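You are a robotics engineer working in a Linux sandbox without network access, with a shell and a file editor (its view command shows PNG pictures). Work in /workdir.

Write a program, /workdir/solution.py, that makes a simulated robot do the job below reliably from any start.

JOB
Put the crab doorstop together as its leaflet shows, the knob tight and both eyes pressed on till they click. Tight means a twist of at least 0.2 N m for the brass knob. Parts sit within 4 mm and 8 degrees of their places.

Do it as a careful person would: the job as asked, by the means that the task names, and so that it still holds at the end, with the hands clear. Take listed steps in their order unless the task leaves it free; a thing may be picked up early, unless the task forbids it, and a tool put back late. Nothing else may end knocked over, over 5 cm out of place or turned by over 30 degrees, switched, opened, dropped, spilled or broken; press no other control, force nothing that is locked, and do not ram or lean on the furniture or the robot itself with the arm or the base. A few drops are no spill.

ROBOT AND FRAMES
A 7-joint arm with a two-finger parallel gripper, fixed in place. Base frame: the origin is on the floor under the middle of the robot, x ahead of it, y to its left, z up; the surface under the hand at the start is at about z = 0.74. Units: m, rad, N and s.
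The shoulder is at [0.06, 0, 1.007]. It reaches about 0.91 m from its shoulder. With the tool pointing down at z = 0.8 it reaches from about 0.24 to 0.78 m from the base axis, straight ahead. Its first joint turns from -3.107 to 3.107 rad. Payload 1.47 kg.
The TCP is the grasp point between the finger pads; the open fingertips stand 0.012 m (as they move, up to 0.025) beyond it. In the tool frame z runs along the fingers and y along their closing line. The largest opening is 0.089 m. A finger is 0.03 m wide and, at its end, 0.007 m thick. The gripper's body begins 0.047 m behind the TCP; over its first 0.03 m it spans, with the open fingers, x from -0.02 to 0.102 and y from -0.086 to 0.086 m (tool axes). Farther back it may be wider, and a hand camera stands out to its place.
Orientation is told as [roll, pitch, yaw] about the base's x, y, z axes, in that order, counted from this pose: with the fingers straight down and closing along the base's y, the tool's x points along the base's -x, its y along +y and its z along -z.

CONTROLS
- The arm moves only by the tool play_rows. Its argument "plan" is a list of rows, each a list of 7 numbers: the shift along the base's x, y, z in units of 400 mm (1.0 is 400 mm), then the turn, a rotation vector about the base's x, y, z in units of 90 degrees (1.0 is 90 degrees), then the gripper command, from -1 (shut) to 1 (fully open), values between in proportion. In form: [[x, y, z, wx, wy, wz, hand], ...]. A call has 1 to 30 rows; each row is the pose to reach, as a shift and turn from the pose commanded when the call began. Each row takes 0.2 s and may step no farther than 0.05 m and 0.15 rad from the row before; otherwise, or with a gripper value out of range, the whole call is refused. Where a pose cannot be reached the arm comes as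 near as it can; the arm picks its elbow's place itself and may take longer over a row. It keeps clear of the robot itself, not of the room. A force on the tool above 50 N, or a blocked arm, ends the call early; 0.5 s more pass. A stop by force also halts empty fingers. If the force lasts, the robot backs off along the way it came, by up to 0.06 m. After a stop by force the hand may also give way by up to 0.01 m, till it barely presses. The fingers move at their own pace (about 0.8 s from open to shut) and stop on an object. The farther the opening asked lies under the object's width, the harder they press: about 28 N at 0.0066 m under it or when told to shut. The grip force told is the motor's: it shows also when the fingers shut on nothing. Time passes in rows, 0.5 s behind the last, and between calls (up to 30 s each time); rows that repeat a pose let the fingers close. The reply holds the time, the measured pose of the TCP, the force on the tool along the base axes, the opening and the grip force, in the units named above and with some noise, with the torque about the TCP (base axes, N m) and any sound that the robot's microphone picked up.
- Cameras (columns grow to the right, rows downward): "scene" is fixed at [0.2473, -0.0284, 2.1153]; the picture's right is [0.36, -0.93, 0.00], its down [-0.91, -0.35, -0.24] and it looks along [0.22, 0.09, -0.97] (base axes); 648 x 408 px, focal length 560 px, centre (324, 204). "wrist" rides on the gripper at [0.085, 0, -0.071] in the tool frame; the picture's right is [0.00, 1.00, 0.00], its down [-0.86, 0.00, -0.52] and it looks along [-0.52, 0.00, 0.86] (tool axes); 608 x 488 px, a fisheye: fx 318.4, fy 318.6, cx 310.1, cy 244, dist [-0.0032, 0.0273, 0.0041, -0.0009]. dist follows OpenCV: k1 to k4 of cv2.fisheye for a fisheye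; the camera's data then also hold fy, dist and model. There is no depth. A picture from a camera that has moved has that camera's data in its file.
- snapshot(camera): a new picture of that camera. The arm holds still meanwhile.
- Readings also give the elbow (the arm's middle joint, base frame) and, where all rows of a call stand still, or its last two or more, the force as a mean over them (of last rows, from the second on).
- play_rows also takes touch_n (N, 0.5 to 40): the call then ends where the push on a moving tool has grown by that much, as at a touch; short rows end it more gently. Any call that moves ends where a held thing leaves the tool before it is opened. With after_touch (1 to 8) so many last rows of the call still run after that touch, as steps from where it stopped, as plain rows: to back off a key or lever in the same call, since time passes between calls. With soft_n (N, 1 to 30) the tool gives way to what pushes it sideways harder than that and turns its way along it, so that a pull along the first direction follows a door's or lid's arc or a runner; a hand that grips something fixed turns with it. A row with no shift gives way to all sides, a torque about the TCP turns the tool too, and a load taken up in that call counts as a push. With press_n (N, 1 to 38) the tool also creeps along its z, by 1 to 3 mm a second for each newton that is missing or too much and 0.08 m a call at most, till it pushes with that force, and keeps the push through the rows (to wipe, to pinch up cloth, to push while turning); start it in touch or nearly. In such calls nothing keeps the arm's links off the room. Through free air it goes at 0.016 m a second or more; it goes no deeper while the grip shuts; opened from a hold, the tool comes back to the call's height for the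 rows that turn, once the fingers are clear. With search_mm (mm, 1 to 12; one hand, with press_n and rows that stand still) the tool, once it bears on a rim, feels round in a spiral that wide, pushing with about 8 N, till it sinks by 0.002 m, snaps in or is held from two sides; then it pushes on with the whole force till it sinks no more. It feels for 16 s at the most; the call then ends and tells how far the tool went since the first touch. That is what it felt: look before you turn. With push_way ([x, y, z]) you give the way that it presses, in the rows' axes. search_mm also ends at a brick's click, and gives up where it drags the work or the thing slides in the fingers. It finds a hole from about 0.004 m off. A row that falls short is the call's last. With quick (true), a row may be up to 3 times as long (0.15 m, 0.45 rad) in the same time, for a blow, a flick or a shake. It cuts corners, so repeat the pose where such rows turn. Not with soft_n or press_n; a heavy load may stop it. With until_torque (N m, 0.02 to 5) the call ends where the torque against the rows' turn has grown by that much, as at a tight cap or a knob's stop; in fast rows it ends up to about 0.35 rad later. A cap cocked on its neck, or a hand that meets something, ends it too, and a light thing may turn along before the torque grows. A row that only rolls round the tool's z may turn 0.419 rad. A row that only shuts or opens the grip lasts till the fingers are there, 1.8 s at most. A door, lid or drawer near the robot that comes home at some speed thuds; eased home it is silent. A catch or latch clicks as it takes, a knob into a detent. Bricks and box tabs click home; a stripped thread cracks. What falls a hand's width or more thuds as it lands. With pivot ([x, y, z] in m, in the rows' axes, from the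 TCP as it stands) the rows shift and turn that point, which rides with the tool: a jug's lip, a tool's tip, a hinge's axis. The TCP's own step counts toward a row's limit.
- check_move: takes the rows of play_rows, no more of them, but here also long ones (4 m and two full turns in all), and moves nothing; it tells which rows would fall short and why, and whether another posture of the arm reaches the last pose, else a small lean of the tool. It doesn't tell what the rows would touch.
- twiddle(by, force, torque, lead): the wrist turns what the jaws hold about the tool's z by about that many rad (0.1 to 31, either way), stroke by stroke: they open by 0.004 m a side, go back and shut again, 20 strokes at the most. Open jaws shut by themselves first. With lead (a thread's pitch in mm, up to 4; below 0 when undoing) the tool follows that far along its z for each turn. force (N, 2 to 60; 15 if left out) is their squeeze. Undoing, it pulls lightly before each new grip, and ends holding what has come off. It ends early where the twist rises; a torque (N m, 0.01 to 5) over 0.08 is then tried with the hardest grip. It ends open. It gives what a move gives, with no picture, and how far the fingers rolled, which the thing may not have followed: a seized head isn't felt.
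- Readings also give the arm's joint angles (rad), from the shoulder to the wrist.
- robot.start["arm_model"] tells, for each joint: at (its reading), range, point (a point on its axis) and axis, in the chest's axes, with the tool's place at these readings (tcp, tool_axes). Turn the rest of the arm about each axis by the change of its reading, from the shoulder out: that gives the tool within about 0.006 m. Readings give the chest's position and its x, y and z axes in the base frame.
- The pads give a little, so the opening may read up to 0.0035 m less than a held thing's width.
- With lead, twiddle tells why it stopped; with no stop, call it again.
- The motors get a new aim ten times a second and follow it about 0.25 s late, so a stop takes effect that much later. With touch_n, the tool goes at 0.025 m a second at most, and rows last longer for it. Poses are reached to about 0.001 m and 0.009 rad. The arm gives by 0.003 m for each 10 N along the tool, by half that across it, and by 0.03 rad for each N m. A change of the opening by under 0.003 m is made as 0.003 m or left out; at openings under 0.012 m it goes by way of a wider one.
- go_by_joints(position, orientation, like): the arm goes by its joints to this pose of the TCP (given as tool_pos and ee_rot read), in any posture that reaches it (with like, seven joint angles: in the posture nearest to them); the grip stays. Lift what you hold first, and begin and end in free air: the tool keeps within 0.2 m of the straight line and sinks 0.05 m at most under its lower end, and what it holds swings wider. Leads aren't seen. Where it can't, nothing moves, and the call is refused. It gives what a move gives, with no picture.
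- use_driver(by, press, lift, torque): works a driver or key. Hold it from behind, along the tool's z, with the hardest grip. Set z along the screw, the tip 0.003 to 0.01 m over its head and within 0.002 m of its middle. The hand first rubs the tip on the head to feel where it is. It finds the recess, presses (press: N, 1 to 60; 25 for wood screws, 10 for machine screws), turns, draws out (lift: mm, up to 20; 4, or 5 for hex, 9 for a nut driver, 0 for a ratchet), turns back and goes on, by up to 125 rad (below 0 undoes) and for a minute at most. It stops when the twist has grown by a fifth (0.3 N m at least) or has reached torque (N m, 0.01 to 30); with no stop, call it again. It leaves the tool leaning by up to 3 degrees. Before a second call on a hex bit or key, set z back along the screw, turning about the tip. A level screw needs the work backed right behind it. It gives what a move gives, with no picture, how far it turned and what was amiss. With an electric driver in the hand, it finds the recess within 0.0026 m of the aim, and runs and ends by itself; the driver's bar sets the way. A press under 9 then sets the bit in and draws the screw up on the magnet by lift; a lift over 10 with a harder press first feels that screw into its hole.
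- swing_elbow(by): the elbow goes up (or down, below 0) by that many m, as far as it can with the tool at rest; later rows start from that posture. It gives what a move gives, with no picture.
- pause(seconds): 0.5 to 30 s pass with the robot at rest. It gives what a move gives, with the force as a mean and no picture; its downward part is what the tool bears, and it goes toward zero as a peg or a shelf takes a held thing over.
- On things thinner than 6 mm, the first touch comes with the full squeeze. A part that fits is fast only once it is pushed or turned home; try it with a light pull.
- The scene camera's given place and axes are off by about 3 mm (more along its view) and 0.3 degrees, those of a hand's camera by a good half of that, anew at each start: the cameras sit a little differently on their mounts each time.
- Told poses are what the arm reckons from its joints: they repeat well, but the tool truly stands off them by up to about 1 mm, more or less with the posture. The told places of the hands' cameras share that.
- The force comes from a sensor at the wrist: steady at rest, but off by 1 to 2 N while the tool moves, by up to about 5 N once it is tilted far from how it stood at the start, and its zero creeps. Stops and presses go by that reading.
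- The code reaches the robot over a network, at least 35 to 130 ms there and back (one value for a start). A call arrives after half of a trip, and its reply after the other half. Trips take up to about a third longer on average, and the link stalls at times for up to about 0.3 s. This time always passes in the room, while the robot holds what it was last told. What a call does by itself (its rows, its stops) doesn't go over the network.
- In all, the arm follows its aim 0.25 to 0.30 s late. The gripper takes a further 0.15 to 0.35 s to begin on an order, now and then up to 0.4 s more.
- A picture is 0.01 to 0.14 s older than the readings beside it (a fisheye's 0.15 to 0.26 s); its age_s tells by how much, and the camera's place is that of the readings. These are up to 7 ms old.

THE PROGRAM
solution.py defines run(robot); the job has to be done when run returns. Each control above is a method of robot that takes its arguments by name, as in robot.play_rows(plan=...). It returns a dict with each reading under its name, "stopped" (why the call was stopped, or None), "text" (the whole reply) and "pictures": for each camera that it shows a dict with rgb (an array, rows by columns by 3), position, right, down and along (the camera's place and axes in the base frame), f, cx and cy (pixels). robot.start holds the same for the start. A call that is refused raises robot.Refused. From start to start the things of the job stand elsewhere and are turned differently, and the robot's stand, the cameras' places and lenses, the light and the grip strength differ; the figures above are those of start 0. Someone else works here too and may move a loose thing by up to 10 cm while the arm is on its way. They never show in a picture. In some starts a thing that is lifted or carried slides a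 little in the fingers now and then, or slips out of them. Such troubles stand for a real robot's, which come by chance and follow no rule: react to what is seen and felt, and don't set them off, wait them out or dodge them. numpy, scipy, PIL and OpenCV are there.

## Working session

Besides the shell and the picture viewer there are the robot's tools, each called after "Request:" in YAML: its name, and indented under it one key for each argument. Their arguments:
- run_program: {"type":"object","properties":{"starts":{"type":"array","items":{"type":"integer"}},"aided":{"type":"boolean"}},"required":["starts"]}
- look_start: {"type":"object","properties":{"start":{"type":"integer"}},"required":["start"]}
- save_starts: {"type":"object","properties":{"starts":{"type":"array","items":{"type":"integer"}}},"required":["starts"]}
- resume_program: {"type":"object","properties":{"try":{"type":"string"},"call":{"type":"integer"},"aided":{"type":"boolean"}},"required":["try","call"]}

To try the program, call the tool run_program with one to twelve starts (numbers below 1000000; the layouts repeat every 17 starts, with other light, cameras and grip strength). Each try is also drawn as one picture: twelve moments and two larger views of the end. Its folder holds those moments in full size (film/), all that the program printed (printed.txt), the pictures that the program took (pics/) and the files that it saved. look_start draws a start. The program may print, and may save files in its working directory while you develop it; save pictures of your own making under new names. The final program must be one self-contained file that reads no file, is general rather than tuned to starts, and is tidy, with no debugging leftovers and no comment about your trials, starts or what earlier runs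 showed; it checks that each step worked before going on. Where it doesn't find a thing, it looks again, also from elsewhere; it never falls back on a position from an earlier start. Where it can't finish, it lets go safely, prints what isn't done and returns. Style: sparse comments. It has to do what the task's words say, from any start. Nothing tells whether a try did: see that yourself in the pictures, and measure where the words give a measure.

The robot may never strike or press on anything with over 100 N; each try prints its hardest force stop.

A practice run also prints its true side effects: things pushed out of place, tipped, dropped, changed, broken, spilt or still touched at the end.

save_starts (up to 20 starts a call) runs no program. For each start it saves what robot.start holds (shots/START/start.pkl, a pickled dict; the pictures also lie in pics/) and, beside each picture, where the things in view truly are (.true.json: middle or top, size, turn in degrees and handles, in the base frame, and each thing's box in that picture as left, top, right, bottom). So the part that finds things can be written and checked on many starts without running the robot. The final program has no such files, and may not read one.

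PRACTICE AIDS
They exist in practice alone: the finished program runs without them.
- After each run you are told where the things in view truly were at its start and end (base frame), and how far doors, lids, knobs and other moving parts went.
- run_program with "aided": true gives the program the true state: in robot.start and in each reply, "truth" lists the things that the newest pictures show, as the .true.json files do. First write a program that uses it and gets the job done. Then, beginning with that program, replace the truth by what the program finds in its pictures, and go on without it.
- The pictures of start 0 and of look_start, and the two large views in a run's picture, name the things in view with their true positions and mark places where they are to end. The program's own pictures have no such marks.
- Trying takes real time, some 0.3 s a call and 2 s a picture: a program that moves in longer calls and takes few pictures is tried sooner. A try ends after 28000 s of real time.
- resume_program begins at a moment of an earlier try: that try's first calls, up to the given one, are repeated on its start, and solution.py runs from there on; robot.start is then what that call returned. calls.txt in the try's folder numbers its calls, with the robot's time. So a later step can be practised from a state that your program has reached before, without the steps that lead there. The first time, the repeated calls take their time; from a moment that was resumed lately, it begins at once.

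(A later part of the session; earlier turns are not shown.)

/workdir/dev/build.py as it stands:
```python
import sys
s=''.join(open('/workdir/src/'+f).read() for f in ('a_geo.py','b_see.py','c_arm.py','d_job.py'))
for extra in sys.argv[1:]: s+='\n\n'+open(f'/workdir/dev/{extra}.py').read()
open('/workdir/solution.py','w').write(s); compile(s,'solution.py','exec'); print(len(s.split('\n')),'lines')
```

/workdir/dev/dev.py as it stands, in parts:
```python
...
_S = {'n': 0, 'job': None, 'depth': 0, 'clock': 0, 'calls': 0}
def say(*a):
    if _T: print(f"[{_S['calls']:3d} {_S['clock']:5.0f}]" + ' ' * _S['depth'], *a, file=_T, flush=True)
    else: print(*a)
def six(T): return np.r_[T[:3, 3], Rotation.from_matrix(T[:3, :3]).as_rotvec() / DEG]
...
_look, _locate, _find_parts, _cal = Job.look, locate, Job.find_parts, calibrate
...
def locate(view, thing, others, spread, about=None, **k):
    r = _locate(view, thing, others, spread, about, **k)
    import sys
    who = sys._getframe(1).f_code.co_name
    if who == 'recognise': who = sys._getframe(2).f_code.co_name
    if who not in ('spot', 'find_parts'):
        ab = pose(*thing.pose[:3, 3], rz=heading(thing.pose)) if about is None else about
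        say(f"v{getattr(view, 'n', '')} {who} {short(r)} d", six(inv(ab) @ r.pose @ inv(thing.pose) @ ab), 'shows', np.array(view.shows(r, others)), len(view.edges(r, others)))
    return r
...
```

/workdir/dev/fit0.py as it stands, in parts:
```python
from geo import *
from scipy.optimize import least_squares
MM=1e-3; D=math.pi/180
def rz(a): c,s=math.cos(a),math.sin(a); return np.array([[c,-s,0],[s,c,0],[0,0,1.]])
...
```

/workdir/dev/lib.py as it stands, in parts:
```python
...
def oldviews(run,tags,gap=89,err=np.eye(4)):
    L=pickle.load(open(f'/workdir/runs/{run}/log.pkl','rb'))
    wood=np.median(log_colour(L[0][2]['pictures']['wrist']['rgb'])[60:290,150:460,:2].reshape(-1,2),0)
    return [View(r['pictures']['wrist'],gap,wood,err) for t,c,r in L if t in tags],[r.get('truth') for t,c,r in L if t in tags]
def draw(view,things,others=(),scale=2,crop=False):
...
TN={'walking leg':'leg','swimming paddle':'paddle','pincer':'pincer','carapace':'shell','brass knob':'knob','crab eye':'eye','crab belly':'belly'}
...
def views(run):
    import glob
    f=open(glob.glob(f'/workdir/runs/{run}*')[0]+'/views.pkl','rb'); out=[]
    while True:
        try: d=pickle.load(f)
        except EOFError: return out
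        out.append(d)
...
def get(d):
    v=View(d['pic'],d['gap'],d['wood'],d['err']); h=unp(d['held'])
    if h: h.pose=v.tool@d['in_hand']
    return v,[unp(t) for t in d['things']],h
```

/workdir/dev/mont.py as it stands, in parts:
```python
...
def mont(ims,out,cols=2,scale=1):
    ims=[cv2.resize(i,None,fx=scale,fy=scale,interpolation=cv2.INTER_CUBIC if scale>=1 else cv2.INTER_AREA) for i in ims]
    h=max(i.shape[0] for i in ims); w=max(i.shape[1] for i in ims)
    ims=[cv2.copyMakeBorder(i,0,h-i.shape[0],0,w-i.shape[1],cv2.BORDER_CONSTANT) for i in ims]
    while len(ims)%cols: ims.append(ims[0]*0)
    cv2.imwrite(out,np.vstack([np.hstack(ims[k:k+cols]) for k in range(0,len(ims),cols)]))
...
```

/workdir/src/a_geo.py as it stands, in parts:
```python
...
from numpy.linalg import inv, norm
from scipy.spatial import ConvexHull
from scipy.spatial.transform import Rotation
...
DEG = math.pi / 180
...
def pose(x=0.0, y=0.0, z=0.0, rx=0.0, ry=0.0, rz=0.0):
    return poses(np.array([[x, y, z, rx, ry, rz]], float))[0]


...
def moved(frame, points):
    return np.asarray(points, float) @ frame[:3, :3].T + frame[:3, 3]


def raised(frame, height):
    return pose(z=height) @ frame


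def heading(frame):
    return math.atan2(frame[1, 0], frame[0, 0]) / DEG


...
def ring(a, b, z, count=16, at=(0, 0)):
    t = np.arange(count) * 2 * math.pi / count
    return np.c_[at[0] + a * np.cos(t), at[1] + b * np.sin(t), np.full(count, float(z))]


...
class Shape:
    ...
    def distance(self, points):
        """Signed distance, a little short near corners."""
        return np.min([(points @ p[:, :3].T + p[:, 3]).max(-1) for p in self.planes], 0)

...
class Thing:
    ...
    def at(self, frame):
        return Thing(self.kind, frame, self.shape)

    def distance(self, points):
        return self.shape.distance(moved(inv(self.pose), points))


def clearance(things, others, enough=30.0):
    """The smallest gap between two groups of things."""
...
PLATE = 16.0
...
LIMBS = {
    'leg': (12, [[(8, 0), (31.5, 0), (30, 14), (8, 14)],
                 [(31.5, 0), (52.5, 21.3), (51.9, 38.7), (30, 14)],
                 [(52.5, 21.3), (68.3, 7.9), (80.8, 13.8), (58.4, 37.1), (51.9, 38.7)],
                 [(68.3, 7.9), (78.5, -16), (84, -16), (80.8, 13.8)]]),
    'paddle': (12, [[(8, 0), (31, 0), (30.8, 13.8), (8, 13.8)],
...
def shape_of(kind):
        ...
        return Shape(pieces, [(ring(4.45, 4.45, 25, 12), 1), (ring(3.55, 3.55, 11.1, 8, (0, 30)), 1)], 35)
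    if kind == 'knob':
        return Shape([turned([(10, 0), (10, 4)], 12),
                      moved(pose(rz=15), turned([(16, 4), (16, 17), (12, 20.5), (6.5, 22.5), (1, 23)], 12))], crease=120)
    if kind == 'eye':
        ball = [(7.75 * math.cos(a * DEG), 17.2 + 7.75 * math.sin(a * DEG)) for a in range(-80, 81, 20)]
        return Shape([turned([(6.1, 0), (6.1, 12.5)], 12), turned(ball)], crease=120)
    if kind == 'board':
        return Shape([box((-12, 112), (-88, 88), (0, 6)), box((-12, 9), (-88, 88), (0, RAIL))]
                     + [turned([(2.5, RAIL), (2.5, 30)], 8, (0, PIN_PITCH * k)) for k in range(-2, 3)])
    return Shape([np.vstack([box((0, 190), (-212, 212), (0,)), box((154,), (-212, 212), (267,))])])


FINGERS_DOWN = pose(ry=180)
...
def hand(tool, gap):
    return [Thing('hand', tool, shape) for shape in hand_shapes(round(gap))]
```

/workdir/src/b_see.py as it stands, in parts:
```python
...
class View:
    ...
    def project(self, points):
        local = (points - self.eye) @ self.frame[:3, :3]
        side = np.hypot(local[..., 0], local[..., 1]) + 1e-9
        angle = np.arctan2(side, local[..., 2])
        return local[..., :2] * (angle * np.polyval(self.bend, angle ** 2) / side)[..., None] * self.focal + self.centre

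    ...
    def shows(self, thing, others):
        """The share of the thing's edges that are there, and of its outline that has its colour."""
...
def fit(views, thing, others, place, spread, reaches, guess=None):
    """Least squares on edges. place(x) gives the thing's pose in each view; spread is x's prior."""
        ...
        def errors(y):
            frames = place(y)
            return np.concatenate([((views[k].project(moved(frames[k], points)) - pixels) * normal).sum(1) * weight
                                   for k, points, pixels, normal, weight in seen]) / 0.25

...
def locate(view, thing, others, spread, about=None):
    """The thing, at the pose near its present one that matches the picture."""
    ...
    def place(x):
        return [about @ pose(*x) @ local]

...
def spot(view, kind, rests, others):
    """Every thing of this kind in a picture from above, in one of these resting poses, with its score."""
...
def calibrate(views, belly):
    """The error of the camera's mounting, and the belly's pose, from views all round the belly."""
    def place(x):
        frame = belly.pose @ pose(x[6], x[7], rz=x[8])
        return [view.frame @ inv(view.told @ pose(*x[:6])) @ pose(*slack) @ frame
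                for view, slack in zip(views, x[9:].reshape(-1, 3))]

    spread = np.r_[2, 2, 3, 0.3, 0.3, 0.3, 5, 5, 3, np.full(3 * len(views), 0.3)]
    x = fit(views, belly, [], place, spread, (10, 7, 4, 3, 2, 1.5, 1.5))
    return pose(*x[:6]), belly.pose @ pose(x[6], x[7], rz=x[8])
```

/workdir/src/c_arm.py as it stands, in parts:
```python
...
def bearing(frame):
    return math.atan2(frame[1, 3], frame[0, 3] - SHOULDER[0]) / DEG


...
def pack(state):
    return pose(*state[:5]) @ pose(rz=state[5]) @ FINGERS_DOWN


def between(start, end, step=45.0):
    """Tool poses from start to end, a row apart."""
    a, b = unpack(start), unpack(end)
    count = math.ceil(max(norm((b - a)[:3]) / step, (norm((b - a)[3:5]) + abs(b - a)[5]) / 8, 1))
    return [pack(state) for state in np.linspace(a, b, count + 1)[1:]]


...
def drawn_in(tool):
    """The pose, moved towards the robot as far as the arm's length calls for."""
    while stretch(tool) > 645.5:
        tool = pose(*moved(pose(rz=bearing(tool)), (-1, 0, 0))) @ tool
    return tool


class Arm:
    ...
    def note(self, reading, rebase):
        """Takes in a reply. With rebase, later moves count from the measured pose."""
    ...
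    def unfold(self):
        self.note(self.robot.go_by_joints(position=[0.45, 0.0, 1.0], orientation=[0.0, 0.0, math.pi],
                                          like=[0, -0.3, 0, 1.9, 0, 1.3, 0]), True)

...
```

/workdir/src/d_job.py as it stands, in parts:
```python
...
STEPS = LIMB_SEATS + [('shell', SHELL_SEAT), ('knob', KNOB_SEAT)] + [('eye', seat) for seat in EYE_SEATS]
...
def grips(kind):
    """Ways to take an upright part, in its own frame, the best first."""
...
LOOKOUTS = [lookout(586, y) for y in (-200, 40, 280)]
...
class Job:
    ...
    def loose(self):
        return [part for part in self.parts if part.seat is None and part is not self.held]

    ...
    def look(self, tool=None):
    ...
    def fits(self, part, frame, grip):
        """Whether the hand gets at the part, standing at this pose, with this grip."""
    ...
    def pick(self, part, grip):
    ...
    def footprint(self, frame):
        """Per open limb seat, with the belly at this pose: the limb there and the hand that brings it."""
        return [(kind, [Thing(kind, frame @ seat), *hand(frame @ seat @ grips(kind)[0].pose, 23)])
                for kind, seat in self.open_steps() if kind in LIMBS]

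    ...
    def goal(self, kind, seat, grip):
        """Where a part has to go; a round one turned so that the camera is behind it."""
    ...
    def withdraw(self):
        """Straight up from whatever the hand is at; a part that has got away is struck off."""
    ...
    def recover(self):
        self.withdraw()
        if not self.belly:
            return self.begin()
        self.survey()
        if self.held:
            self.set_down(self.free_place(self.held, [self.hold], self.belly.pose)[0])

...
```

```bash
cd /workdir; python - <<'E'
p='src/b_see.py'; s=open(p).read()
a=s.index("    spread = np.r_[2, 2, 3, 0.3")
s=s[:a]+'''    def errors(x):
        now = [view.project(moved(frame, marks)) for view, frame in zip(views, place(x))]
        return np.r_[np.ravel(now) - np.ravel(pixels), x / spread]

    spread = np.r_[2, 2, 3, 0.3, 0.3, 0.3, 5, 5, 3, np.full(3 * len(views), 0.3)]
    marks = ring(80, 56, PLATE, 8)
    pixels = [view.project(moved(locate(view, belly, [], (4, 4, 2, 0.2, 0.2, 2)).pose, marks)) for view in views]
    x = least_squares(errors, np.zeros(len(spread)), loss='soft_l1').x
    x = fit(views, belly, [], place, spread, (4, 3, 2, 1.5, 1.5), x)
    return pose(*x[:6]), belly.pose @ pose(x[6], x[7], rz=x[8])
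'''
open(p,'w').write(s)
p='src/a_geo.py'; s=open(p).read()
s=s.replace("from scipy.spatial import ConvexHull","from scipy.optimize import least_squares\nfrom scipy.spatial import ConvexHull")
open(p,'w').write(s)
E
cd dev; cat > t6.py <<'E'
exec(open("lib.py").read())
S=[[get(d)[0] for d in views(r)[o:o+6]] for r,o in (('012_start0',0),('012_start0',6),('012_start1',0),('012_start3',0),('008',0))]+[oldviews('006_start%d'%s,('over','belly'))[0] for s in range(6)]
for vs in S:
    hits=[h for v in vs[:3] for h in spot(v,'belly',[pose()],[])]
    b=max(hits,key=lambda h:h[0])[1]; t=time.time()
    e,p=_cal(vs,b)
    for v in vs: v.frame=v.told@e
    b=b.at(p); print(six(e),six(p)[[0,1,5]],np.array([v.shows(b,[])[0] for v in vs]),round(time.time()-t,1))
E
python t6.py; cat > truthjob.py <<'E'
from lay import things as _th
class R: start=dict(finger_gap=.089,ee_rot=[0,0,0],tool_pos=[.45,0,1])
def truthjob(s):
    j=Job(R); j.belly=Thing('belly',pose(720,40,rz=-90)); j.belly_home=j.belly.pose; j.foreign=[]
    for t in _th(s):
        k=TN.get(t['name']); c=np.array(t['centre'])*1000-(0,0,740)
        if k and k!='belly':
            sh=shape_of(k); j.parts.append(Thing(k,pose(*c,rz=t['yaw'])@pose(*-sh.middle)))
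        elif t['name']=='crab leaflet': j.leaflet=Thing('leaflet',pose(*c[:2],rz=t['yaw']+90)@pose(-93))
        elif t['name']!='crab belly' and t['name']!='peg board': j.foreign.append(t)
    for side in (1,-1):
        L=[p for p in j.parts if p.kind in LIMBS and np.sign(p.pose[1,3]-40)==side]
        if len(L)==5: j.boards.append(Thing('board',pose(*np.mean([p.pose[:2,3] for p in L],0),rz=heading(L[0].pose))))
        else: print('  board?',s,side,len(L))
    return j
E
cat > t7.py <<'E'
exec(open("lib.py").read()); exec(open("truthjob.py").read())
for s in range(17):
    j=truthjob(s); fixed=j.boards+([j.leaflet] if j.leaflet else [])
    res=[]
    fp=[t for k,g in j.footprint(pose()) for t in g]
    pts=np.vstack([t.cloud for t in fp]+[j.belly.shape.cloud]); pts=pts[pts[:,2]<200]; pts=pts[np.unique((pts/4).round(),axis=0,return_index=True)[1]]
    low=pts[pts[:,2]<40]
    def gap(f): return min([b.distance(moved(f,low)).min() for b in j.boards]+([j.leaflet.distance(moved(f,pts)).min()] if j.leaflet else []))
    out=[]
    for rz in (0,15,-15):
        G=[(min(gap(pose(720+dx,40+dy,rz=-90+rz)),8)-norm((dx,dy))/100,dx,dy) for dx in range(-90,11,5) for dy in range(-60,61,6)]
        g=max(G); out.append((round(g[0]+norm(g[1:])/100,1),g[1],g[2]))
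    print(s,len(j.parts),bool(j.leaflet),round(gap(j.belly.pose),1),[(float(a),b,c) for a,b,c in out])
print({t['name'] for s in range(17) for t in truthjob(s).foreign})
E
python t7.py 2>&1 | grep -v "board?" ; python t7.py 2>&1 | grep -c "board?"
```

```text
v calibrate belly[717.2,40.4,-3.8,-0.1,-0.0,-89.9] d [-2.61  1.61 -3.76 -0.06 -0.12  0.23] shows [0.88 0.96] 214
v calibrate belly[717.1,40.3,-2.4,-0.0,-0.2,-89.8] d [-2.55  1.48 -2.36  0.13 -0.14  0.33] shows [0.84 0.99] 227
v calibrate belly[718.1,40.8,-1.8,-0.0,0.0,-89.9] d [-3.01  2.48 -1.84 -0.03 -0.    0.25] shows [0.85 0.99] 211
v calibrate belly[720.9,42.4,-2.0,-0.2,0.0,-89.9] d [-4.62  5.3  -1.97 -0.18 -0.12  0.21] shows [0.86 0.99] 281
v calibrate belly[716.7,40.3,-1.9,-0.0,-0.0,-89.8] d [-2.49  1.11 -1.9   0.01 -0.03  0.32] shows [0.87 0.99] 260
v calibrate belly[720.5,37.3,-2.1,-0.1,0.1,-89.9] d [ 0.46  4.91 -2.1  -0.11  0.04  0.28] shows [0.82 0.99] 281
[ 0.62 -1.74 -3.19 -0.04 -0.13  0.15] [719.49  40.03 -90.06] [0.87 0.81 0.88 0.83 0.87 0.8 ] 0.9
v calibrate belly[717.2,40.3,-3.6,-0.1,-0.0,-89.9] d [ 0.34  0.94 -3.55 -0.06 -0.12 -0.06] shows [0.9  0.98] 212
v calibrate belly[717.3,40.6,-2.2,0.1,-0.2,-89.8] d [ 0.01  1.09 -2.19  0.17 -0.04 -0.01] shows [0.89 0.99] 227
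v calibrate belly[718.2,41.0,-1.9,0.0,-0.0,-89.9] d [-0.37  2.   -1.94  0.04 -0.01 -0.08] shows [0.87 0.97] 213
v calibrate belly[721.2,42.9,-1.2,-0.1,0.1,-89.9] d [-2.28  5.01 -1.18 -0.12 -0.03 -0.1 ] shows [0.83 0.99] 280
v calibrate belly[717.2,40.5,-1.2,0.0,-0.0,-89.8] d [ 0.15  0.98 -1.2   0.03 -0.    0.01] shows [0.82 0.99] 260
v calibrate belly[720.7,37.4,-1.0,-0.0,0.1,-89.9] d [ 3.24  4.47 -0.97 -0.12  0.06 -0.11] shows [0.85 0.99] 283
[ 0.49 -2.13 -2.65 -0.03 -0.11  0.16] [719.86  40.23 -90.06] [0.87 0.83 0.86 0.85 0.77 0.84] 0.8
v calibrate belly[720.0,40.9,1.3,-0.1,-0.1,-89.9] d [ 0.87 -0.54  1.28  0.   -0.08 -0.1 ] shows [0.91 0.96] 211
v calibrate belly[719.7,40.5,2.4,-0.0,-0.2,-90.0] d [ 1.32 -0.83  2.37  0.1  -0.11 -0.17] shows [0.88 0.99] 232
v calibrate belly[720.4,40.6,2.6,0.1,-0.1,-90.1] d [ 1.14 -0.13  2.64  0.08 -0.02 -0.26] shows [0.92 0.98] 211
v calibrate belly[719.9,38.9,1.5,-0.1,0.1,-89.9] d [ 2.85 -0.61  1.46 -0.12  0.04 -0.1 ] shows [0.84 1.  ] 283
v calibrate belly[721.1,40.7,1.5,0.2,-0.1,-89.9] d [ 1.1   0.53  1.47  0.18  0.09 -0.05] shows [0.88 1.  ] 260
v calibrate belly[718.8,40.9,1.5,0.2,0.2,-90.0] d [ 0.85 -1.8   1.48  0.05  0.24 -0.13] shows [0.83 0.99] 278
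[ 0.88 -0.29  1.76 -0.14 -0.11  0.08] [719.69  40.12 -90.04] [0.91 0.84 0.91 0.85 0.86 0.83] 0.8
v calibrate belly[719.9,40.6,2.2,0.1,-0.0,-90.0] d [ 1.03 -1.06  2.15  0.08  0.05  0.08] shows [0.87 0.98] 211
v calibrate belly[720.0,41.7,2.0,0.1,-0.2,-90.0] d [-0.06 -0.94  2.01  0.23 -0.07  0.11] shows [0.84 1.  ] 230
v calibrate belly[720.7,42.2,0.8,0.2,-0.1,-90.1] d [-0.54 -0.27  0.8   0.16  0.05  0.04] shows [0.87 0.96] 212
v calibrate belly[721.1,38.9,0.7,-0.2,-0.2,-90.1] d [ 2.71  0.11  0.65  0.05 -0.25  0.04] shows [0.82 0.99] 282
v calibrate belly[720.6,40.6,0.8,0.3,-0.1,-90.1] d [ 1.05 -0.33  0.76  0.2   0.13  0.01] shows [0.83 0.99] 252
v calibrate belly[718.9,39.8,0.8,-0.1,0.2,-90.1] d [ 1.86 -2.08  0.79 -0.19  0.12 -0.  ] shows [0.77 0.99] 278
[ 0.68 -0.79  0.63 -0.23  0.14  0.09] [720.05  39.8  -90.09] [0.84 0.82 0.85 0.82 0.79 0.77] 0.8
v calibrate belly[720.8,38.4,1.7,0.1,0.1,-90.1] d [-1.09 -1.1   1.73  0.01  0.08  0.06] shows [0.91 0.97] 211
v calibrate belly[720.8,38.5,1.3,0.2,-0.1,-90.0] d [-1.16 -1.05  1.26  0.2   0.11  0.21] shows [0.87 0.99] 230
v calibrate belly[721.4,38.0,1.0,0.0,0.0,-90.2] d [-0.73 -0.47  1.04  0.01  0.01  0.05] shows [0.91 0.98] 211
v calibrate belly[718.0,37.2,0.6,-0.0,-0.3,-90.2] d [ 0.08 -3.9   0.6   0.14 -0.2   0.04] shows [0.87 0.99] 283
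v calibrate belly[721.2,37.2,0.2,0.2,-0.0,-90.1] d [ 0.14 -0.63  0.24  0.12  0.1   0.1 ] shows [0.86 0.99] 260
v calibrate belly[720.1,40.1,0.3,-0.2,0.1,-90.2] d [-2.75 -1.76  0.34 -0.18 -0.04  0.03] shows [0.86 0.99] 283
[-1.5   0.77  1.08 -0.11  0.14  0.11] [719.61  38.46 -90.18] [0.91 0.84 0.9  0.86 0.83 0.88] 0.9
v calibrate belly[717.2,39.9,-3.8,-0.1,0.0,-89.8] d [ 0.49  1.03 -3.8  -0.09 -0.08  0.12] shows [0.86 0.96] 214
v calibrate belly[717.2,40.3,-2.4,0.0,-0.1,-89.9] d [ 0.    1.06 -2.37  0.1  -0.07  0.06] shows [0.87 0.99] 226
v calibrate belly[718.3,41.1,-1.8,0.0,0.0,-89.9] d [-0.77  2.13 -1.75 -0.02  0.04  0.02] shows [0.86 0.96] 213
v calibrate belly[720.4,37.0,-1.9,-0.0,0.2,-89.9] d [ 3.31  4.28 -1.95 -0.14  0.09  0.02] shows [0.83 0.98] 278
v calibrate belly[717.0,40.4,-1.9,-0.0,-0.1,-89.8] d [-0.01  0.81 -1.85  0.05 -0.07  0.13] shows [0.87 0.98] 254
v calibrate belly[720.8,42.3,-1.8,-0.2,0.0,-89.9] d [-1.98  4.7  -1.82 -0.14 -0.09  0.03] shows [0.85 0.99] 279
[ 0.64 -1.8  -3.21 -0.06 -0.14  0.17] [719.52  39.94 -90.1 ] [0.86 0.84 0.87 0.84 0.8  0.84] 0.8
v calibrate belly[720.0,40.3,1.5,-0.1,-0.0,-89.9] d [-1.12 -1.36  1.48 -0.02 -0.06  0.19] shows [0.88 0.98] 211
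v calibrate belly[719.7,40.6,2.3,0.1,-0.2,-90.0] d [-1.43 -1.68  2.32  0.2  -0.08  0.17] shows [0.87 0.99] 228
v calibrate belly[720.4,40.7,2.6,-0.0,-0.1,-90.0] d [-1.56 -0.98  2.59  0.03 -0.06  0.12] shows [0.91 0.96] 211
v calibrate belly[718.9,41.3,1.5,0.2,0.2,-90.0] d [-2.16 -2.47  1.47  0.03  0.24  0.16] shows [0.82 0.99] 281
v calibrate belly[721.1,40.8,1.6,0.2,-0.1,-89.9] d [-1.69 -0.26  1.62  0.16  0.05  0.19] shows [0.86 1.  ] 260
v calibrate belly[720.1,38.7,1.4,-0.1,0.1,-89.9] d [ 0.43 -1.27  1.41 -0.13  0.01  0.21] shows [0.84 1.  ] 283
[ 0.89 -0.19  1.79 -0.12 -0.11  0.05] [719.76  40.17 -90.03] [0.88 0.81 0.91 0.81 0.86 0.86] 0.9
v calibrate belly[720.4,38.1,1.9,0.0,0.0,-90.1] d [-0.89 -0.97  1.9   0.01  0.06  0.08] shows [0.89 0.97] 211
v calibrate belly[720.2,38.3,1.9,0.1,-0.2,-90.1] d [-1.04 -1.2   1.87  0.16 -0.05  0.1 ] shows [0.83 0.97] 230
v calibrate belly[721.0,37.9,0.9,0.0,-0.0,-90.1] d [-0.62 -0.37  0.92  0.01 -0.01  0.03] shows [0.86 0.98] 211
v calibrate belly[720.1,40.3,0.4,-0.2,0.1,-90.2] d [-2.99 -1.28  0.37 -0.17 -0.06 -0.01] shows [0.85 0.99] 285
v calibrate belly[721.4,37.1,0.3,0.2,-0.0,-90.2] d [ 0.14 -0.01  0.31  0.12  0.09  0.01] shows [0.88 0.99] 262
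v calibrate belly[718.1,37.4,0.6,-0.1,-0.2,-90.2] d [-0.12 -3.28  0.58  0.1  -0.17 -0.  ] shows [0.86 0.96] 278
[-1.48  0.76  1.18 -0.08  0.12  0.09] [719.58  38.52 -90.19] [0.9  0.81 0.87 0.85 0.81 0.85] 0.8
v calibrate belly[719.9,40.7,2.1,0.1,-0.1,-90.0] d [ 1.34 -0.85  2.14  0.08  0.02 -0.08] shows [0.89 0.98] 209
v calibrate belly[720.1,41.5,1.4,0.1,-0.3,-90.1] d [ 0.58 -0.62  1.41  0.24 -0.1  -0.2 ] shows [0.77 0.99] 229
v calibrate belly[720.7,42.2,0.9,0.2,-0.1,-90.0] d [-0.11 -0.07  0.88  0.19  0.04 -0.11] shows [0.84 0.98] 211
v calibrate belly[718.9,39.8,0.7,-0.1,0.3,-90.1] d [ 2.28 -1.81  0.72 -0.21  0.11 -0.2 ] shows [0.82 1.  ] 278
v calibrate belly[720.8,40.9,0.8,0.2,-0.0,-90.1] d [ 1.2   0.07  0.77  0.16  0.15 -0.15] shows [0.81 1.  ] 260
v calibrate belly[721.0,38.9,0.6,-0.2,-0.2,-90.1] d [ 3.22  0.26  0.6   0.04 -0.26 -0.19] shows [0.83 0.99] 285
[ 0.66 -0.68  0.64 -0.21  0.14  0.09] [720.03  39.79 -90.09] [0.88 0.78 0.83 0.83 0.8  0.83] 0.9
v calibrate belly[720.5,38.2,-2.9,-0.1,-0.2,-90.0] d [-1.76  1.28 -2.94  0.06 -0.14  0.13] shows [0.87 0.98] 212
v calibrate belly[720.0,39.1,-1.6,0.1,-0.2,-89.9] d [-2.66  0.8  -1.59  0.23 -0.05  0.25] shows [0.8  0.99] 227
v calibrate belly[720.0,40.5,-0.8,0.2,0.0,-90.0] d [-4.07  0.76 -0.82  0.09  0.11  0.09] shows [0.81 0.97] 209
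v calibrate belly[721.1,39.5,-2.8,0.2,0.0,-90.0] d [-3.09  1.86 -2.77  0.11  0.18  0.12] shows [0.86 0.98] 284
v calibrate belly[718.9,38.7,-2.9,0.0,-0.2,-89.9] d [-2.33 -0.35 -2.87  0.15 -0.1   0.16] shows [0.84 0.99] 252
v calibrate belly[718.8,41.4,-2.7,-0.2,0.0,-90.0] d [-4.95 -0.44 -2.68 -0.13 -0.1   0.14] shows [0.85 0.98] 278
[-0.69  0.1  -3.06 -0.17 -0.12  0.  ] [719.67  40.14 -90.03] [0.86 0.82 0.8  0.87 0.85 0.83] 0.9
v calibrate belly[720.5,39.2,0.4,-0.1,-0.0,-90.0] d [ 0.3  -0.18  0.37 -0.04 -0.09 -0.01] shows [0.9  0.97] 209
v calibrate belly[719.5,40.0,2.1,0.0,-0.3,-90.1] d [-0.52 -1.16  2.14  0.18 -0.17 -0.06] shows [0.79 0.99] 228
v calibrate belly[719.5,40.7,2.4,0.0,-0.1,-90.1] d [-1.19 -1.22  2.37  0.11 -0.06 -0.11] shows [0.84 0.97] 209
v calibrate belly[720.5,40.2,1.2,0.1,-0.0,-90.1] d [-0.76 -0.19  1.22  0.09  0.07 -0.09] shows [0.8 1. ] 279
v calibrate belly[720.5,40.0,1.2,0.0,-0.2,-90.0] d [-0.55 -0.16  1.19  0.15 -0.13  0.02] shows [0.88 1.  ] 260
v calibrate belly[720.3,40.1,1.0,-0.2,-0.1,-90.0] d [-0.58 -0.37  0.99 -0.03 -0.16 -0.01] shows [0.81 0.99] 279
[ 0.31 -0.97  0.89 -0.13 -0.11 -0.05] [720.35  40.16 -90.07] [0.89 0.79 0.85 0.79 0.88 0.81] 0.8
0 14 False 52.4 [(8.0, 0, 0), (8.0, 0, 0), (8.0, 0, 0)]
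1 14 False 56.0 [(8.0, 0, 0), (8.0, 0, 0), (8.0, 0, 0)]
2 14 False 57.9 [(8.0, 0, 0), (8.0, 0, 0), (8.0, 0, 0)]
3 14 False 3.4 [(4.5, 5, -6), (8.0, 10, 0), (8.0, 10, 36)]
4 14 False 57.3 [(8.0, 0, 0), (8.0, 0, 0), (8.0, 0, 0)]
5 14 False 10.3 [(8.0, 0, 0), (8.0, 0, 0), (8.0, -5, 0)]
6 14 False 18.7 [(8.0, 0, 0), (8.0, 0, 0), (8.0, 0, 0)]
7 14 False 52.5 [(8.0, 0, 0), (8.0, 0, 0), (8.0, 0, 0)]
8 14 False 5.3 [(8.0, 5, 0), (8.0, -5, 6), (8.0, -5, 12)]
9 14 False 1.8 [(8.0, -10, -6), (8.0, 0, 0), (8.0, 10, 0)]
10 14 False 15.9 [(8.0, 0, 0), (8.0, 0, 0), (8.0, 0, 0)]
11 14 False 19.2 [(8.0, 0, 0), (8.0, 0, 0), (8.0, 0, 0)]
12 14 False 30.9 [(8.0, 0, 0), (8.0, 0, 0), (8.0, 0, 0)]
13 14 False 54.9 [(8.0, 0, 0), (8.0, 0, 0), (8.0, 0, 0)]
14 14 False 29.3 [(8.0, 0, 0), (8.0, 0, 0), (8.0, 0, 0)]
15 14 False 11.2 [(8.0, 0, 0), (8.0, 0, 0), (8.0, 0, 0)]
16 14 False 34.2 [(8.0, 0, 0), (8.0, 0, 0), (8.0, 0, 0)]
{'green pane'}
0
```

```bash
cd /workdir/dev; sed -i "s/if who not in ('spot', 'find_parts')/if who not in ('spot', 'find_parts', 'calibrate', '<listcomp>')/" dev.py; cat > t5.py <<'E'
exec(open("lib.py").read())
ims=[]
V=views('012_start3')
for k in (10,7):
    v,things,held=get(V[k]); ims.append(draw(v,[t for t in things if t.kind in ('belly','board')]+([held] if held else []),things,2)[60:900,200:1000])
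mont(ims,'../v/a.png',2,1)
print([(t['name'],t['centre'],t['size'],t['yaw']) for t in V[10]['truth'] if 'board' in t['name'] or 'belly' in t['name']])
E
python t5.py
```

```text
[('crab belly', [0.708, 0.042, 0.775], [0.16, 0.112, 0.07], -91.0), ('peg board', [0.614, -0.18, 0.755], [0.176, 0.126, 0.03], -112.0)]
```

View /workdir/v/a.png

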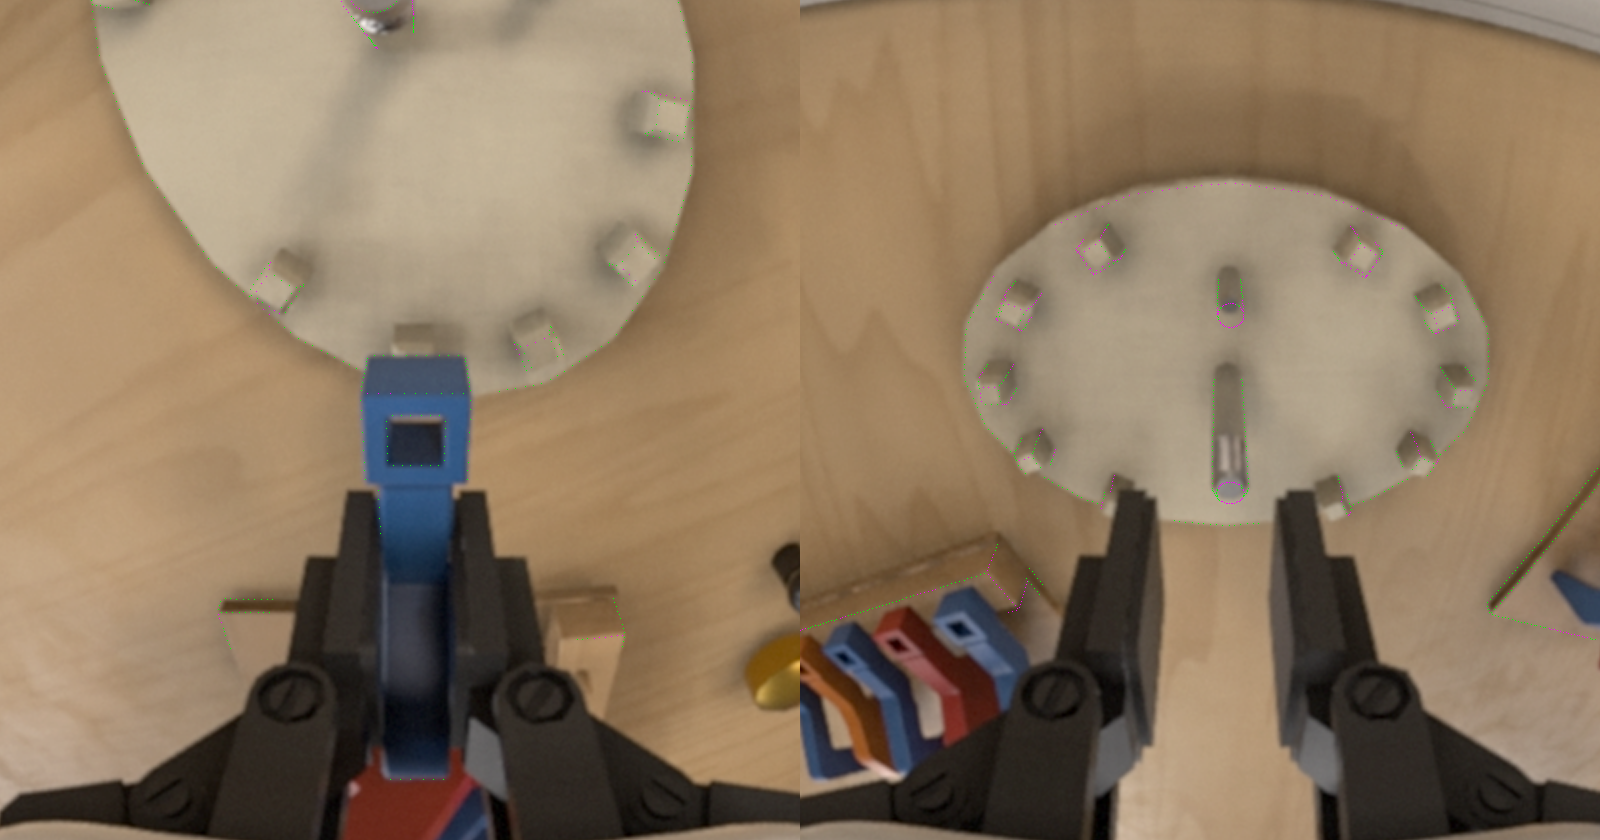

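```bash
cd /workdir; sed -i 's/box((-12, 112), (-88, 88), (0, 6)), box((-12, 9), (-88, 88), (0, RAIL))/box((-15, 111), (-88, 88), (0, 6)), box((-11, 10), (-88, 88), (0, RAIL))/' src/a_geo.py
cat > dev/x.py <<'E'
TNAME = {'leg': 'walking leg', 'paddle': 'swimming paddle', 'pincer': 'pincer', 'shell': 'carapace', 'knob': 'brass knob', 'eye': 'crab eye'}
def _run(robot):
    j = Job(robot); a = j.arm; a.unfold(); j.recover()
    rng = np.random.default_rng(int(j.leaflet.pose[0, 3] * 100))
    for lean, az in ((55, 0), (55, 90), (55, 180), (55, 270)):
        t = pack(np.r_[550, 0, 60, lean * math.cos(az * DEG), lean * math.sin(az * DEG), 180]); rows = between(a.aim, t)[::-3][::-1]
        r = robot._r.check_move(plan=[[*map(float, (row[:3, 3] - a.aim[:3, 3]) / 400), *map(float, Rotation.from_matrix(row[:3, :3] @ a.aim[:3, :3].T).as_rotvec() / (90 * DEG)), 1] for row in rows])
        say(lean, az, t[:3, 2], {k: v for k, v in r.items() if k != 'truth'})
    def all_truth():
        return [t for t in _S['truth']]
    log = []
    for kind in ('leg', 'pincer', 'paddle', 'leg', 'eye', 'knob', 'leg', 'pincer', 'paddle', 'eye', 'shell'):
        try:
            parts = [p for p in j.loose() if p.kind == kind]; part = parts[rng.integers(len(parts))]
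            grip = next(g for g in grips(kind) if j.fits(part, part.pose, g)); j.pick(part, grip)
            seats = [s for k, s in STEPS if k == kind]; goal = j.goal(kind, seats[rng.integers(len(seats))], grip) @ grip.pose
            top = [raised(e, 125 - e[2, 3]) for e in (a.aim, goal)]
            rows = [drawn_in(r) for r in between(a.aim, top[0], 30) + between(*top)][:29]; k = rng.integers(2, len(rows) - 1)
            plan = [[*map(float, (row[:3, 3] - a.aim[:3, 3]) / 400), *map(float, Rotation.from_matrix(row[:3, :3] @ a.aim[:3, :3].T).as_rotvec() / (90 * DEG)), -1 if i < k - 1 else 1] for i, row in enumerate(rows[:k + 2])]
            a.note(robot.play_rows(plan=plan), True); j.held = None; j.parts.remove(part); a.grip(89); j.withdraw()
            n0 = _S['n']; seen = []
            for tool in LOOKOUTS:
                j.look(tool); seen += [t for t in _S['truth'] if t['name'] == TNAME[kind]]
            known = [p.middle for p in j.parts if p.kind == kind] + [c for k_, c, *_ in log if k_ == kind]
            cs = [np.array(t['centre']) * 1000 - (0, 0, 740) for t in seen]
            i = max(range(len(cs)), key=lambda i: min([norm(cs[i] - m) for m in known] + [999])); c = cs[i]
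            say('dropped', kind, k, len(rows), seen[i])
            for yaw in (70, 180, 290):
                tool = drawn_in(pose(*c[:2], 135, rz=yaw + bearing(pose(*c))) @ pose(40) @ FINGERS_DOWN)
                while clearance(hand(tool, 89), j.things(), 10) < 10: tool = pose(-10) @ tool
                j.look(tool)
            log.append((kind, c, n0, seen[i])); pickle.dump(log, open('drops.pkl', 'wb'))
        except (Trouble, StopIteration, ValueError) as e:
            say('skip', kind, e); j.withdraw()
E
python dev/build.py dev x
```

```text
1363 lines
```

Request:
run_program:
  starts: [5,8,9]
  aided: true

```text
start 5: the program ran to its end; ended at 526 s after 336 calls; force stops 0; side effects: none; picture: runs/013_start5/film.png
truly, at the start (base frame, m): walking leg middle [0.522, 0.289, 0.775], turned -151.0 degrees; swimming paddle middle [0.541, 0.259, 0.769], turned -151.0 degrees; walking leg middle [0.556, 0.228, 0.775], turned -151.0 degrees; pincer middle [0.565, 0.193, 0.778], turned -151.0 degrees; walking leg middle [0.59, 0.167, 0.775], turned -151.0 degrees; walking leg middle [0.605, -0.146, 0.775], turned 145.0 degrees; pincer middle [0.577, -0.169, 0.778], turned 145.0 degrees; walking leg middle [0.565, -0.203, 0.775], turned 145.0 degrees; walking leg middle [0.545, -0.232, 0.775], turned 145.0 degrees; swimming paddle middle [0.526, -0.262, 0.769], turned 145.0 degrees; carapace middle [0.741, 0.245, 0.752], turned -95.0 degrees; brass knob middle [0.795, -0.094, 0.751], turned -84.0 degrees; crab eye middle [0.699, -0.168, 0.752], turned -53.0 degrees; crab eye middle [0.713, -0.285, 0.752], turned -114.0 degrees; green pane middle [0.575, 0.49, 0.795], turned 0.0 degrees; peg board middle [0.547, 0.223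, 0.755], turned -61.0 degrees
truly, at the end (base frame, m): walking leg middle [0.827, 0.137, 0.754], turned 110.0 degrees; swimming paddle middle [0.543, 0.258, 0.769], turned -149.0 degrees; walking leg middle [0.557, 0.228, 0.775], turned -151.0 degrees; pincer middle [0.613, 0.101, 0.759], turned -166.0 degrees; walking leg middle [0.702, 0.13, 0.747], turned 161.0 degrees; walking leg middle [0.605, -0.146, 0.775], turned 145.0 degrees; pincer middle [0.649, 0.064, 0.757], turned 117.0 degrees; walking leg middle [0.55, -0.228, 0.762], turned 155.0 degrees; walking leg middle [0.586, -0.204, 0.775], turned 151.0 degrees; swimming paddle middle [0.6, -0.173, 0.785], turned -147.0 degrees; carapace middle [0.749, 0.165, 0.769], turned -83.0 degrees; brass knob middle [0.682, -0.137, 0.752], turned -34.0 degrees; crab eye middle [0.635, -0.005, 0.747], turned -122.0 degrees; crab eye middle [0.713, -0.285, 0.752], turned -114.0 degrees; crab belly middle [0.72, 0.04, 0.775], turned -90.0 degrees; crab leaflet middle [0.943, 0.04, 0.873], turned -90.0 degrees

start 8: the program ran to its end; ended at 502 s after 316 calls; force stops 0; side effects: none; picture: runs/013_start8/film.png
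truly, at the start (base frame, m): walking leg middle [0.594, 0.403, 0.775], turned -176.0 degrees; swimming paddle middle [0.598, 0.368, 0.769], turned -176.0 degrees; walking leg middle [0.598, 0.333, 0.775], turned -176.0 degrees; pincer middle [0.591, 0.298, 0.778], turned -176.0 degrees; walking leg middle [0.603, 0.263, 0.775], turned -176.0 degrees; walking leg middle [0.601, -0.1, 0.775], turned -168.0 degrees; pincer middle [0.599, -0.136, 0.778], turned -168.0 degrees; walking leg middle [0.616, -0.168, 0.775], turned -168.0 degrees; walking leg middle [0.623, -0.203, 0.775], turned -168.0 degrees; swimming paddle middle [0.631, -0.237, 0.769], turned -168.0 degrees; carapace middle [0.754, 0.282, 0.752], turned -99.0 degrees; brass knob middle [0.787, -0.17, 0.751], turned -63.0 degrees; crab eye middle [0.714, -0.215, 0.752], turned -87.0 degrees; crab eye middle [0.716, -0.273, 0.752], turned -103.0 degrees; peg board middle [0.605, -0.171, 0.755], turned -78.0 degrees
truly, at the end (base frame, m): walking leg middle [0.594, 0.403, 0.775], turned -177.0 degrees; swimming paddle middle [0.669, 0.248, 0.759], turned 84.0 degrees; walking leg middle [0.656, 0.054, 0.759], turned -157.0 degrees; pincer middle [0.612, 0.083, 0.748], turned -180.0 degrees; walking leg middle [0.601, 0.263, 0.775], turned -177.0 degrees; walking leg middle [0.603, -0.099, 0.775], turned -167.0 degrees; pincer middle [0.609, -0.121, 0.778], turned -164.0 degrees; walking leg middle [0.616, -0.168, 0.775], turned -168.0 degrees; walking leg middle [0.69, 0.045, 0.777], turned 96.0 degrees; swimming paddle middle [0.738, 0.0, 0.775], turned 84.0 degrees; carapace middle [0.748, 0.208, 0.76], turned -93.0 degrees; brass knob middle [0.791, -0.214, 0.751], turned -58.0 degrees; crab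 eye middle [0.714, -0.215, 0.752], turned -87.0 degrees; crab eye middle [0.716, -0.273, 0.752], turned -103.0 degrees; crab belly middle [0.72, 0.04, 0.775], turned -90.0 degrees; crab leaflet middle [0.944, 0.04, 0.873], turned -90.0 degrees

start 9: the program ran to its end; ended at 507 s after 333 calls; force stops 0; side effects: none; picture: runs/013_start9/film.png
truly, at the start (base frame, m): walking leg middle [0.494, 0.248, 0.775], turned -150.0 degrees; swimming paddle middle [0.512, 0.219, 0.769], turned -150.0 degrees; walking leg middle [0.529, 0.188, 0.775], turned -150.0 degrees; pincer middle [0.538, 0.152, 0.778], turned -150.0 degrees; walking leg middle [0.563, 0.127, 0.775], turned -150.0 degrees; walking leg middle [0.495, -0.067, 0.775], turned -159.0 degrees; pincer middle [0.499, -0.103, 0.778], turned -159.0 degrees; walking leg middle [0.52, -0.132, 0.775], turned -159.0 degrees; walking leg middle [0.533, -0.165, 0.775], turned -159.0 degrees; swimming paddle middle [0.547, -0.197, 0.769], turned -159.0 degrees; carapace middle [0.719, 0.276, 0.752], turned -107.0 degrees; brass knob middle [0.753, -0.135, 0.751], turned -78.0 degrees; crab eye middle [0.793, -0.199, 0.752], turned -66.0 degrees; crab eye middle [0.676, -0.321, 0.752], turned -104.0 degrees; peg board middle [0.511, -0.136, 0.755], turned -69.0 degrees
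truly, at the end (base frame, m): walking leg middle [0.494, 0.248, 0.775], turned -150.0 degrees; swimming paddle middle [0.513, 0.22, 0.769], turned -154.0 degrees; walking leg middle [0.656, 0.102, 0.752], turned -146.0 degrees; pincer middle [0.55, 0.079, 0.758], turned 177.0 degrees; walking leg middle [0.607, 0.109, 0.749], turned -158.0 degrees; walking leg middle [0.642, -0.041, 0.747], turned -75.0 degrees; pincer middle [0.495, -0.022, 0.756], turned -107.0 degrees; walking leg middle [0.52, -0.132, 0.775], turned -159.0 degrees; walking leg middle [0.533, -0.165, 0.775], turned -159.0 degrees; swimming paddle middle [0.571, -0.168, 0.769], turned -164.0 degrees; carapace middle [0.718, 0.279, 0.752], turned -106.0 degrees; brass knob middle [0.754, -0.135, 0.751], turned -72.0 degrees; crab eye middle [0.816, -0.214, 0.747], turned 149.0 degrees; crab eye middle [0.676, -0.321, 0.752], turned -104.0 degrees; crab belly middle [0.72, 0.04, 0.775], turned -90.0 degrees; peg board middle [0.519, 0.182, 0.755], turned -60.0 degrees
```

```bash
cd /workdir; grep -E " 55 " runs/013_start5/trace.txt | grep text | cut -c1-900; for s in 5 8 9; do grep -E "found" runs/013_start$s/trace.txt | cut -c1-130; grep -E "dropped|skip|Error" runs/013_start$s/trace.txt | sed -e "s/'name'.*'centre'://; s/'size'.*'yaw'/yaw/; s/'foot_top_z'//" | cut -c1-130; done
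```

```text
[ 21    38] 55 0 [-0.    0.82 -0.57] {'stopped': None, 'text': 'every row is in reach', 'every row is in reach': '', 'pictures': {}}
[ 21    38] 55 90 [-0.82  0.   -0.57] {'stopped': None, 'text': 'every row is in reach', 'every row is in reach': '', 'pictures': {}}
[ 21    38] 55 180 [-0.   -0.82 -0.57] {'stopped': None, 'text': 'every row is in reach', 'every row is in reach': '', 'pictures': {}}
[ 21    38] 55 270 [ 0.82 -0.   -0.57] {'stopped': None, 'text': 'every row is in reach', 'every row is in reach': '', 'pictures': {}}
[ 21    38]   found belly[720.4,40.2,0.0,0.0,-0.0,-90.1] leaflet[850.9,39.5,0.0,0.0,0.0,0.0] board[590.8,246.8,0.0,-0.0,-0.0,-151.
[ 43    77] dropped leg 15 22 { [0.692, 0.133, 0.747], yaw: 173.0, 'tilt': 90, : [0.738, 0.757]}
[ 74   125] dropped pincer 7 10 { [0.649, 0.065, 0.757], yaw: 117.0, 'tilt': 79, : [0.733, 0.781]}
[105   175] dropped paddle 12 27 { [0.6, -0.175, 0.784], yaw: -147.0, 'tilt': 54, : [0.735, 0.834]}
[136   225] dropped leg 13 19 { [0.742, 0.179, 0.757], yaw: -180.0, 'tilt': 90, : [0.749, 0.765]}
[167   271] dropped eye 4 10 { [0.635, -0.005, 0.747], yaw: -122.0, 'tilt': 85, : [0.736, 0.758]}
[196   315] dropped knob 5 8 { [0.682, -0.137, 0.752], yaw: -34.0, 'tilt': 167, : [0.736, 0.767]}
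[227   362] dropped leg 7 23 { [0.55, -0.228, 0.762], yaw: 155.0, 'tilt': 92, : [0.742, 0.782]}
[258   410] dropped pincer 7 11 { [0.613, 0.101, 0.759], yaw: -166.0, 'tilt': 81, : [0.734, 0.785]}
[288   455] dropped paddle 2 19 { [0.543, 0.258, 0.769], yaw: -149.0, 'tilt': 0, : [0.746, 0.791]}
[298   475] skip eye the arm stopped: out of reach
[323   510] dropped shell 5 8 { [0.749, 0.165, 0.769], yaw: -83.0, 'tilt': 13, : [0.73, 0.808]}
[ 27    54]   found belly[720.1,40.1,-0.0,0.0,0.0,-90.0] leaflet[850.6,40.5,0.0,0.0,0.0,0.0] board[636.7,336.1,0.0,-0.0,-0.0,-176.
[ 49    89] dropped leg 12 15 { [0.66, 0.058, 0.76], yaw: -164.0, 'tilt': 97, : [0.734, 0.787]}
[ 80   136] dropped pincer 6 10 { [0.615, 0.081, 0.748], yaw: 175.0, 'tilt': 90, : [0.739, 0.756]}
[111   189] dropped paddle 19 24 { [0.738, 0.0, 0.775], yaw: 84.0, 'tilt': 140, : [0.744, 0.805]}
[142   237] dropped leg 2 20 { [0.603, -0.099, 0.775], yaw: -169.0, 'tilt': 0, : [0.746, 0.803]}
[152   256] skip eye the arm stopped: out of reach
[177   289] dropped knob 5 9 { [0.791, -0.214, 0.751], yaw: -58.0, 'tilt': 0, : [0.74, 0.763]}
[181   298] skip knob the arm stopped: out of reach
[206   335] dropped leg 13 17 { [0.69, 0.045, 0.777], yaw: 96.0, 'tilt': 43, : [0.745, 0.809]}
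[237   382] dropped pincer 4 6 { [0.609, -0.121, 0.778], yaw: -164.0, 'tilt': 0, : [0.746, 0.809]}
[268   431] dropped paddle 9 23 { [0.669, 0.248, 0.759], yaw: 84.0, 'tilt': 15, : [0.725, 0.792]}
[278   451] skip eye the arm stopped: out of reach
[303   486] dropped shell 4 9 { [0.748, 0.208, 0.76], yaw: -93.0, 'tilt': 6, : [0.735, 0.786]}
[ 21    34]   found belly[721.3,40.3,0.0,0.0,0.0,-90.0] leaflet[832.7,49.5,0.0,0.0,0.0,0.5] board[563.4,207.8,0.0,-0.0,-0.0,-150.3
[ 43    71] dropped leg 5 19 { [0.593, 0.136, 0.775], yaw: -172.0, 'tilt': 0, : [0.746, 0.803]}
[ 72   114] dropped pincer 2 8 { [0.551, 0.08, 0.758], yaw: 177.0, 'tilt': 104, : [0.736, 0.78]}
[103   160] dropped paddle 5 20 { [0.571, -0.168, 0.769], yaw: -164.0, 'tilt': 6, : [0.746, 0.793]}
[134   207] dropped leg 7 11 { [0.656, 0.102, 0.752], yaw: -146.0, 'tilt': 104, : [0.733, 0.77]}
[144   227] skip eye the arm stopped: out of reach
[169   259] dropped knob 2 8 { [0.754, -0.135, 0.751], yaw: -72.0, 'tilt': 0, : [0.74, 0.763]}
[200   310] dropped leg 11 16 { [0.642, -0.041, 0.747], yaw: -75.0, 'tilt': 90, : [0.738, 0.757]}
[231   356] dropped pincer 4 7 { [0.495, -0.022, 0.756], yaw: -107.0, 'tilt': 113, : [0.727, 0.785]}
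[260   401] dropped paddle 2 26 { [0.513, 0.22, 0.769], yaw: -154.0, 'tilt': 0, : [0.746, 0.791]}
[291   447] dropped eye 2 10 { [0.816, -0.214, 0.747], yaw: 149.0, 'tilt': 85, : [0.736, 0.758]}
[295   456] skip eye the arm stopped: out of reach
[320   490] dropped shell 3 9 { [0.718, 0.279, 0.752], yaw: -106.0, 'tilt': 0, : [0.74, 0.765]}
```

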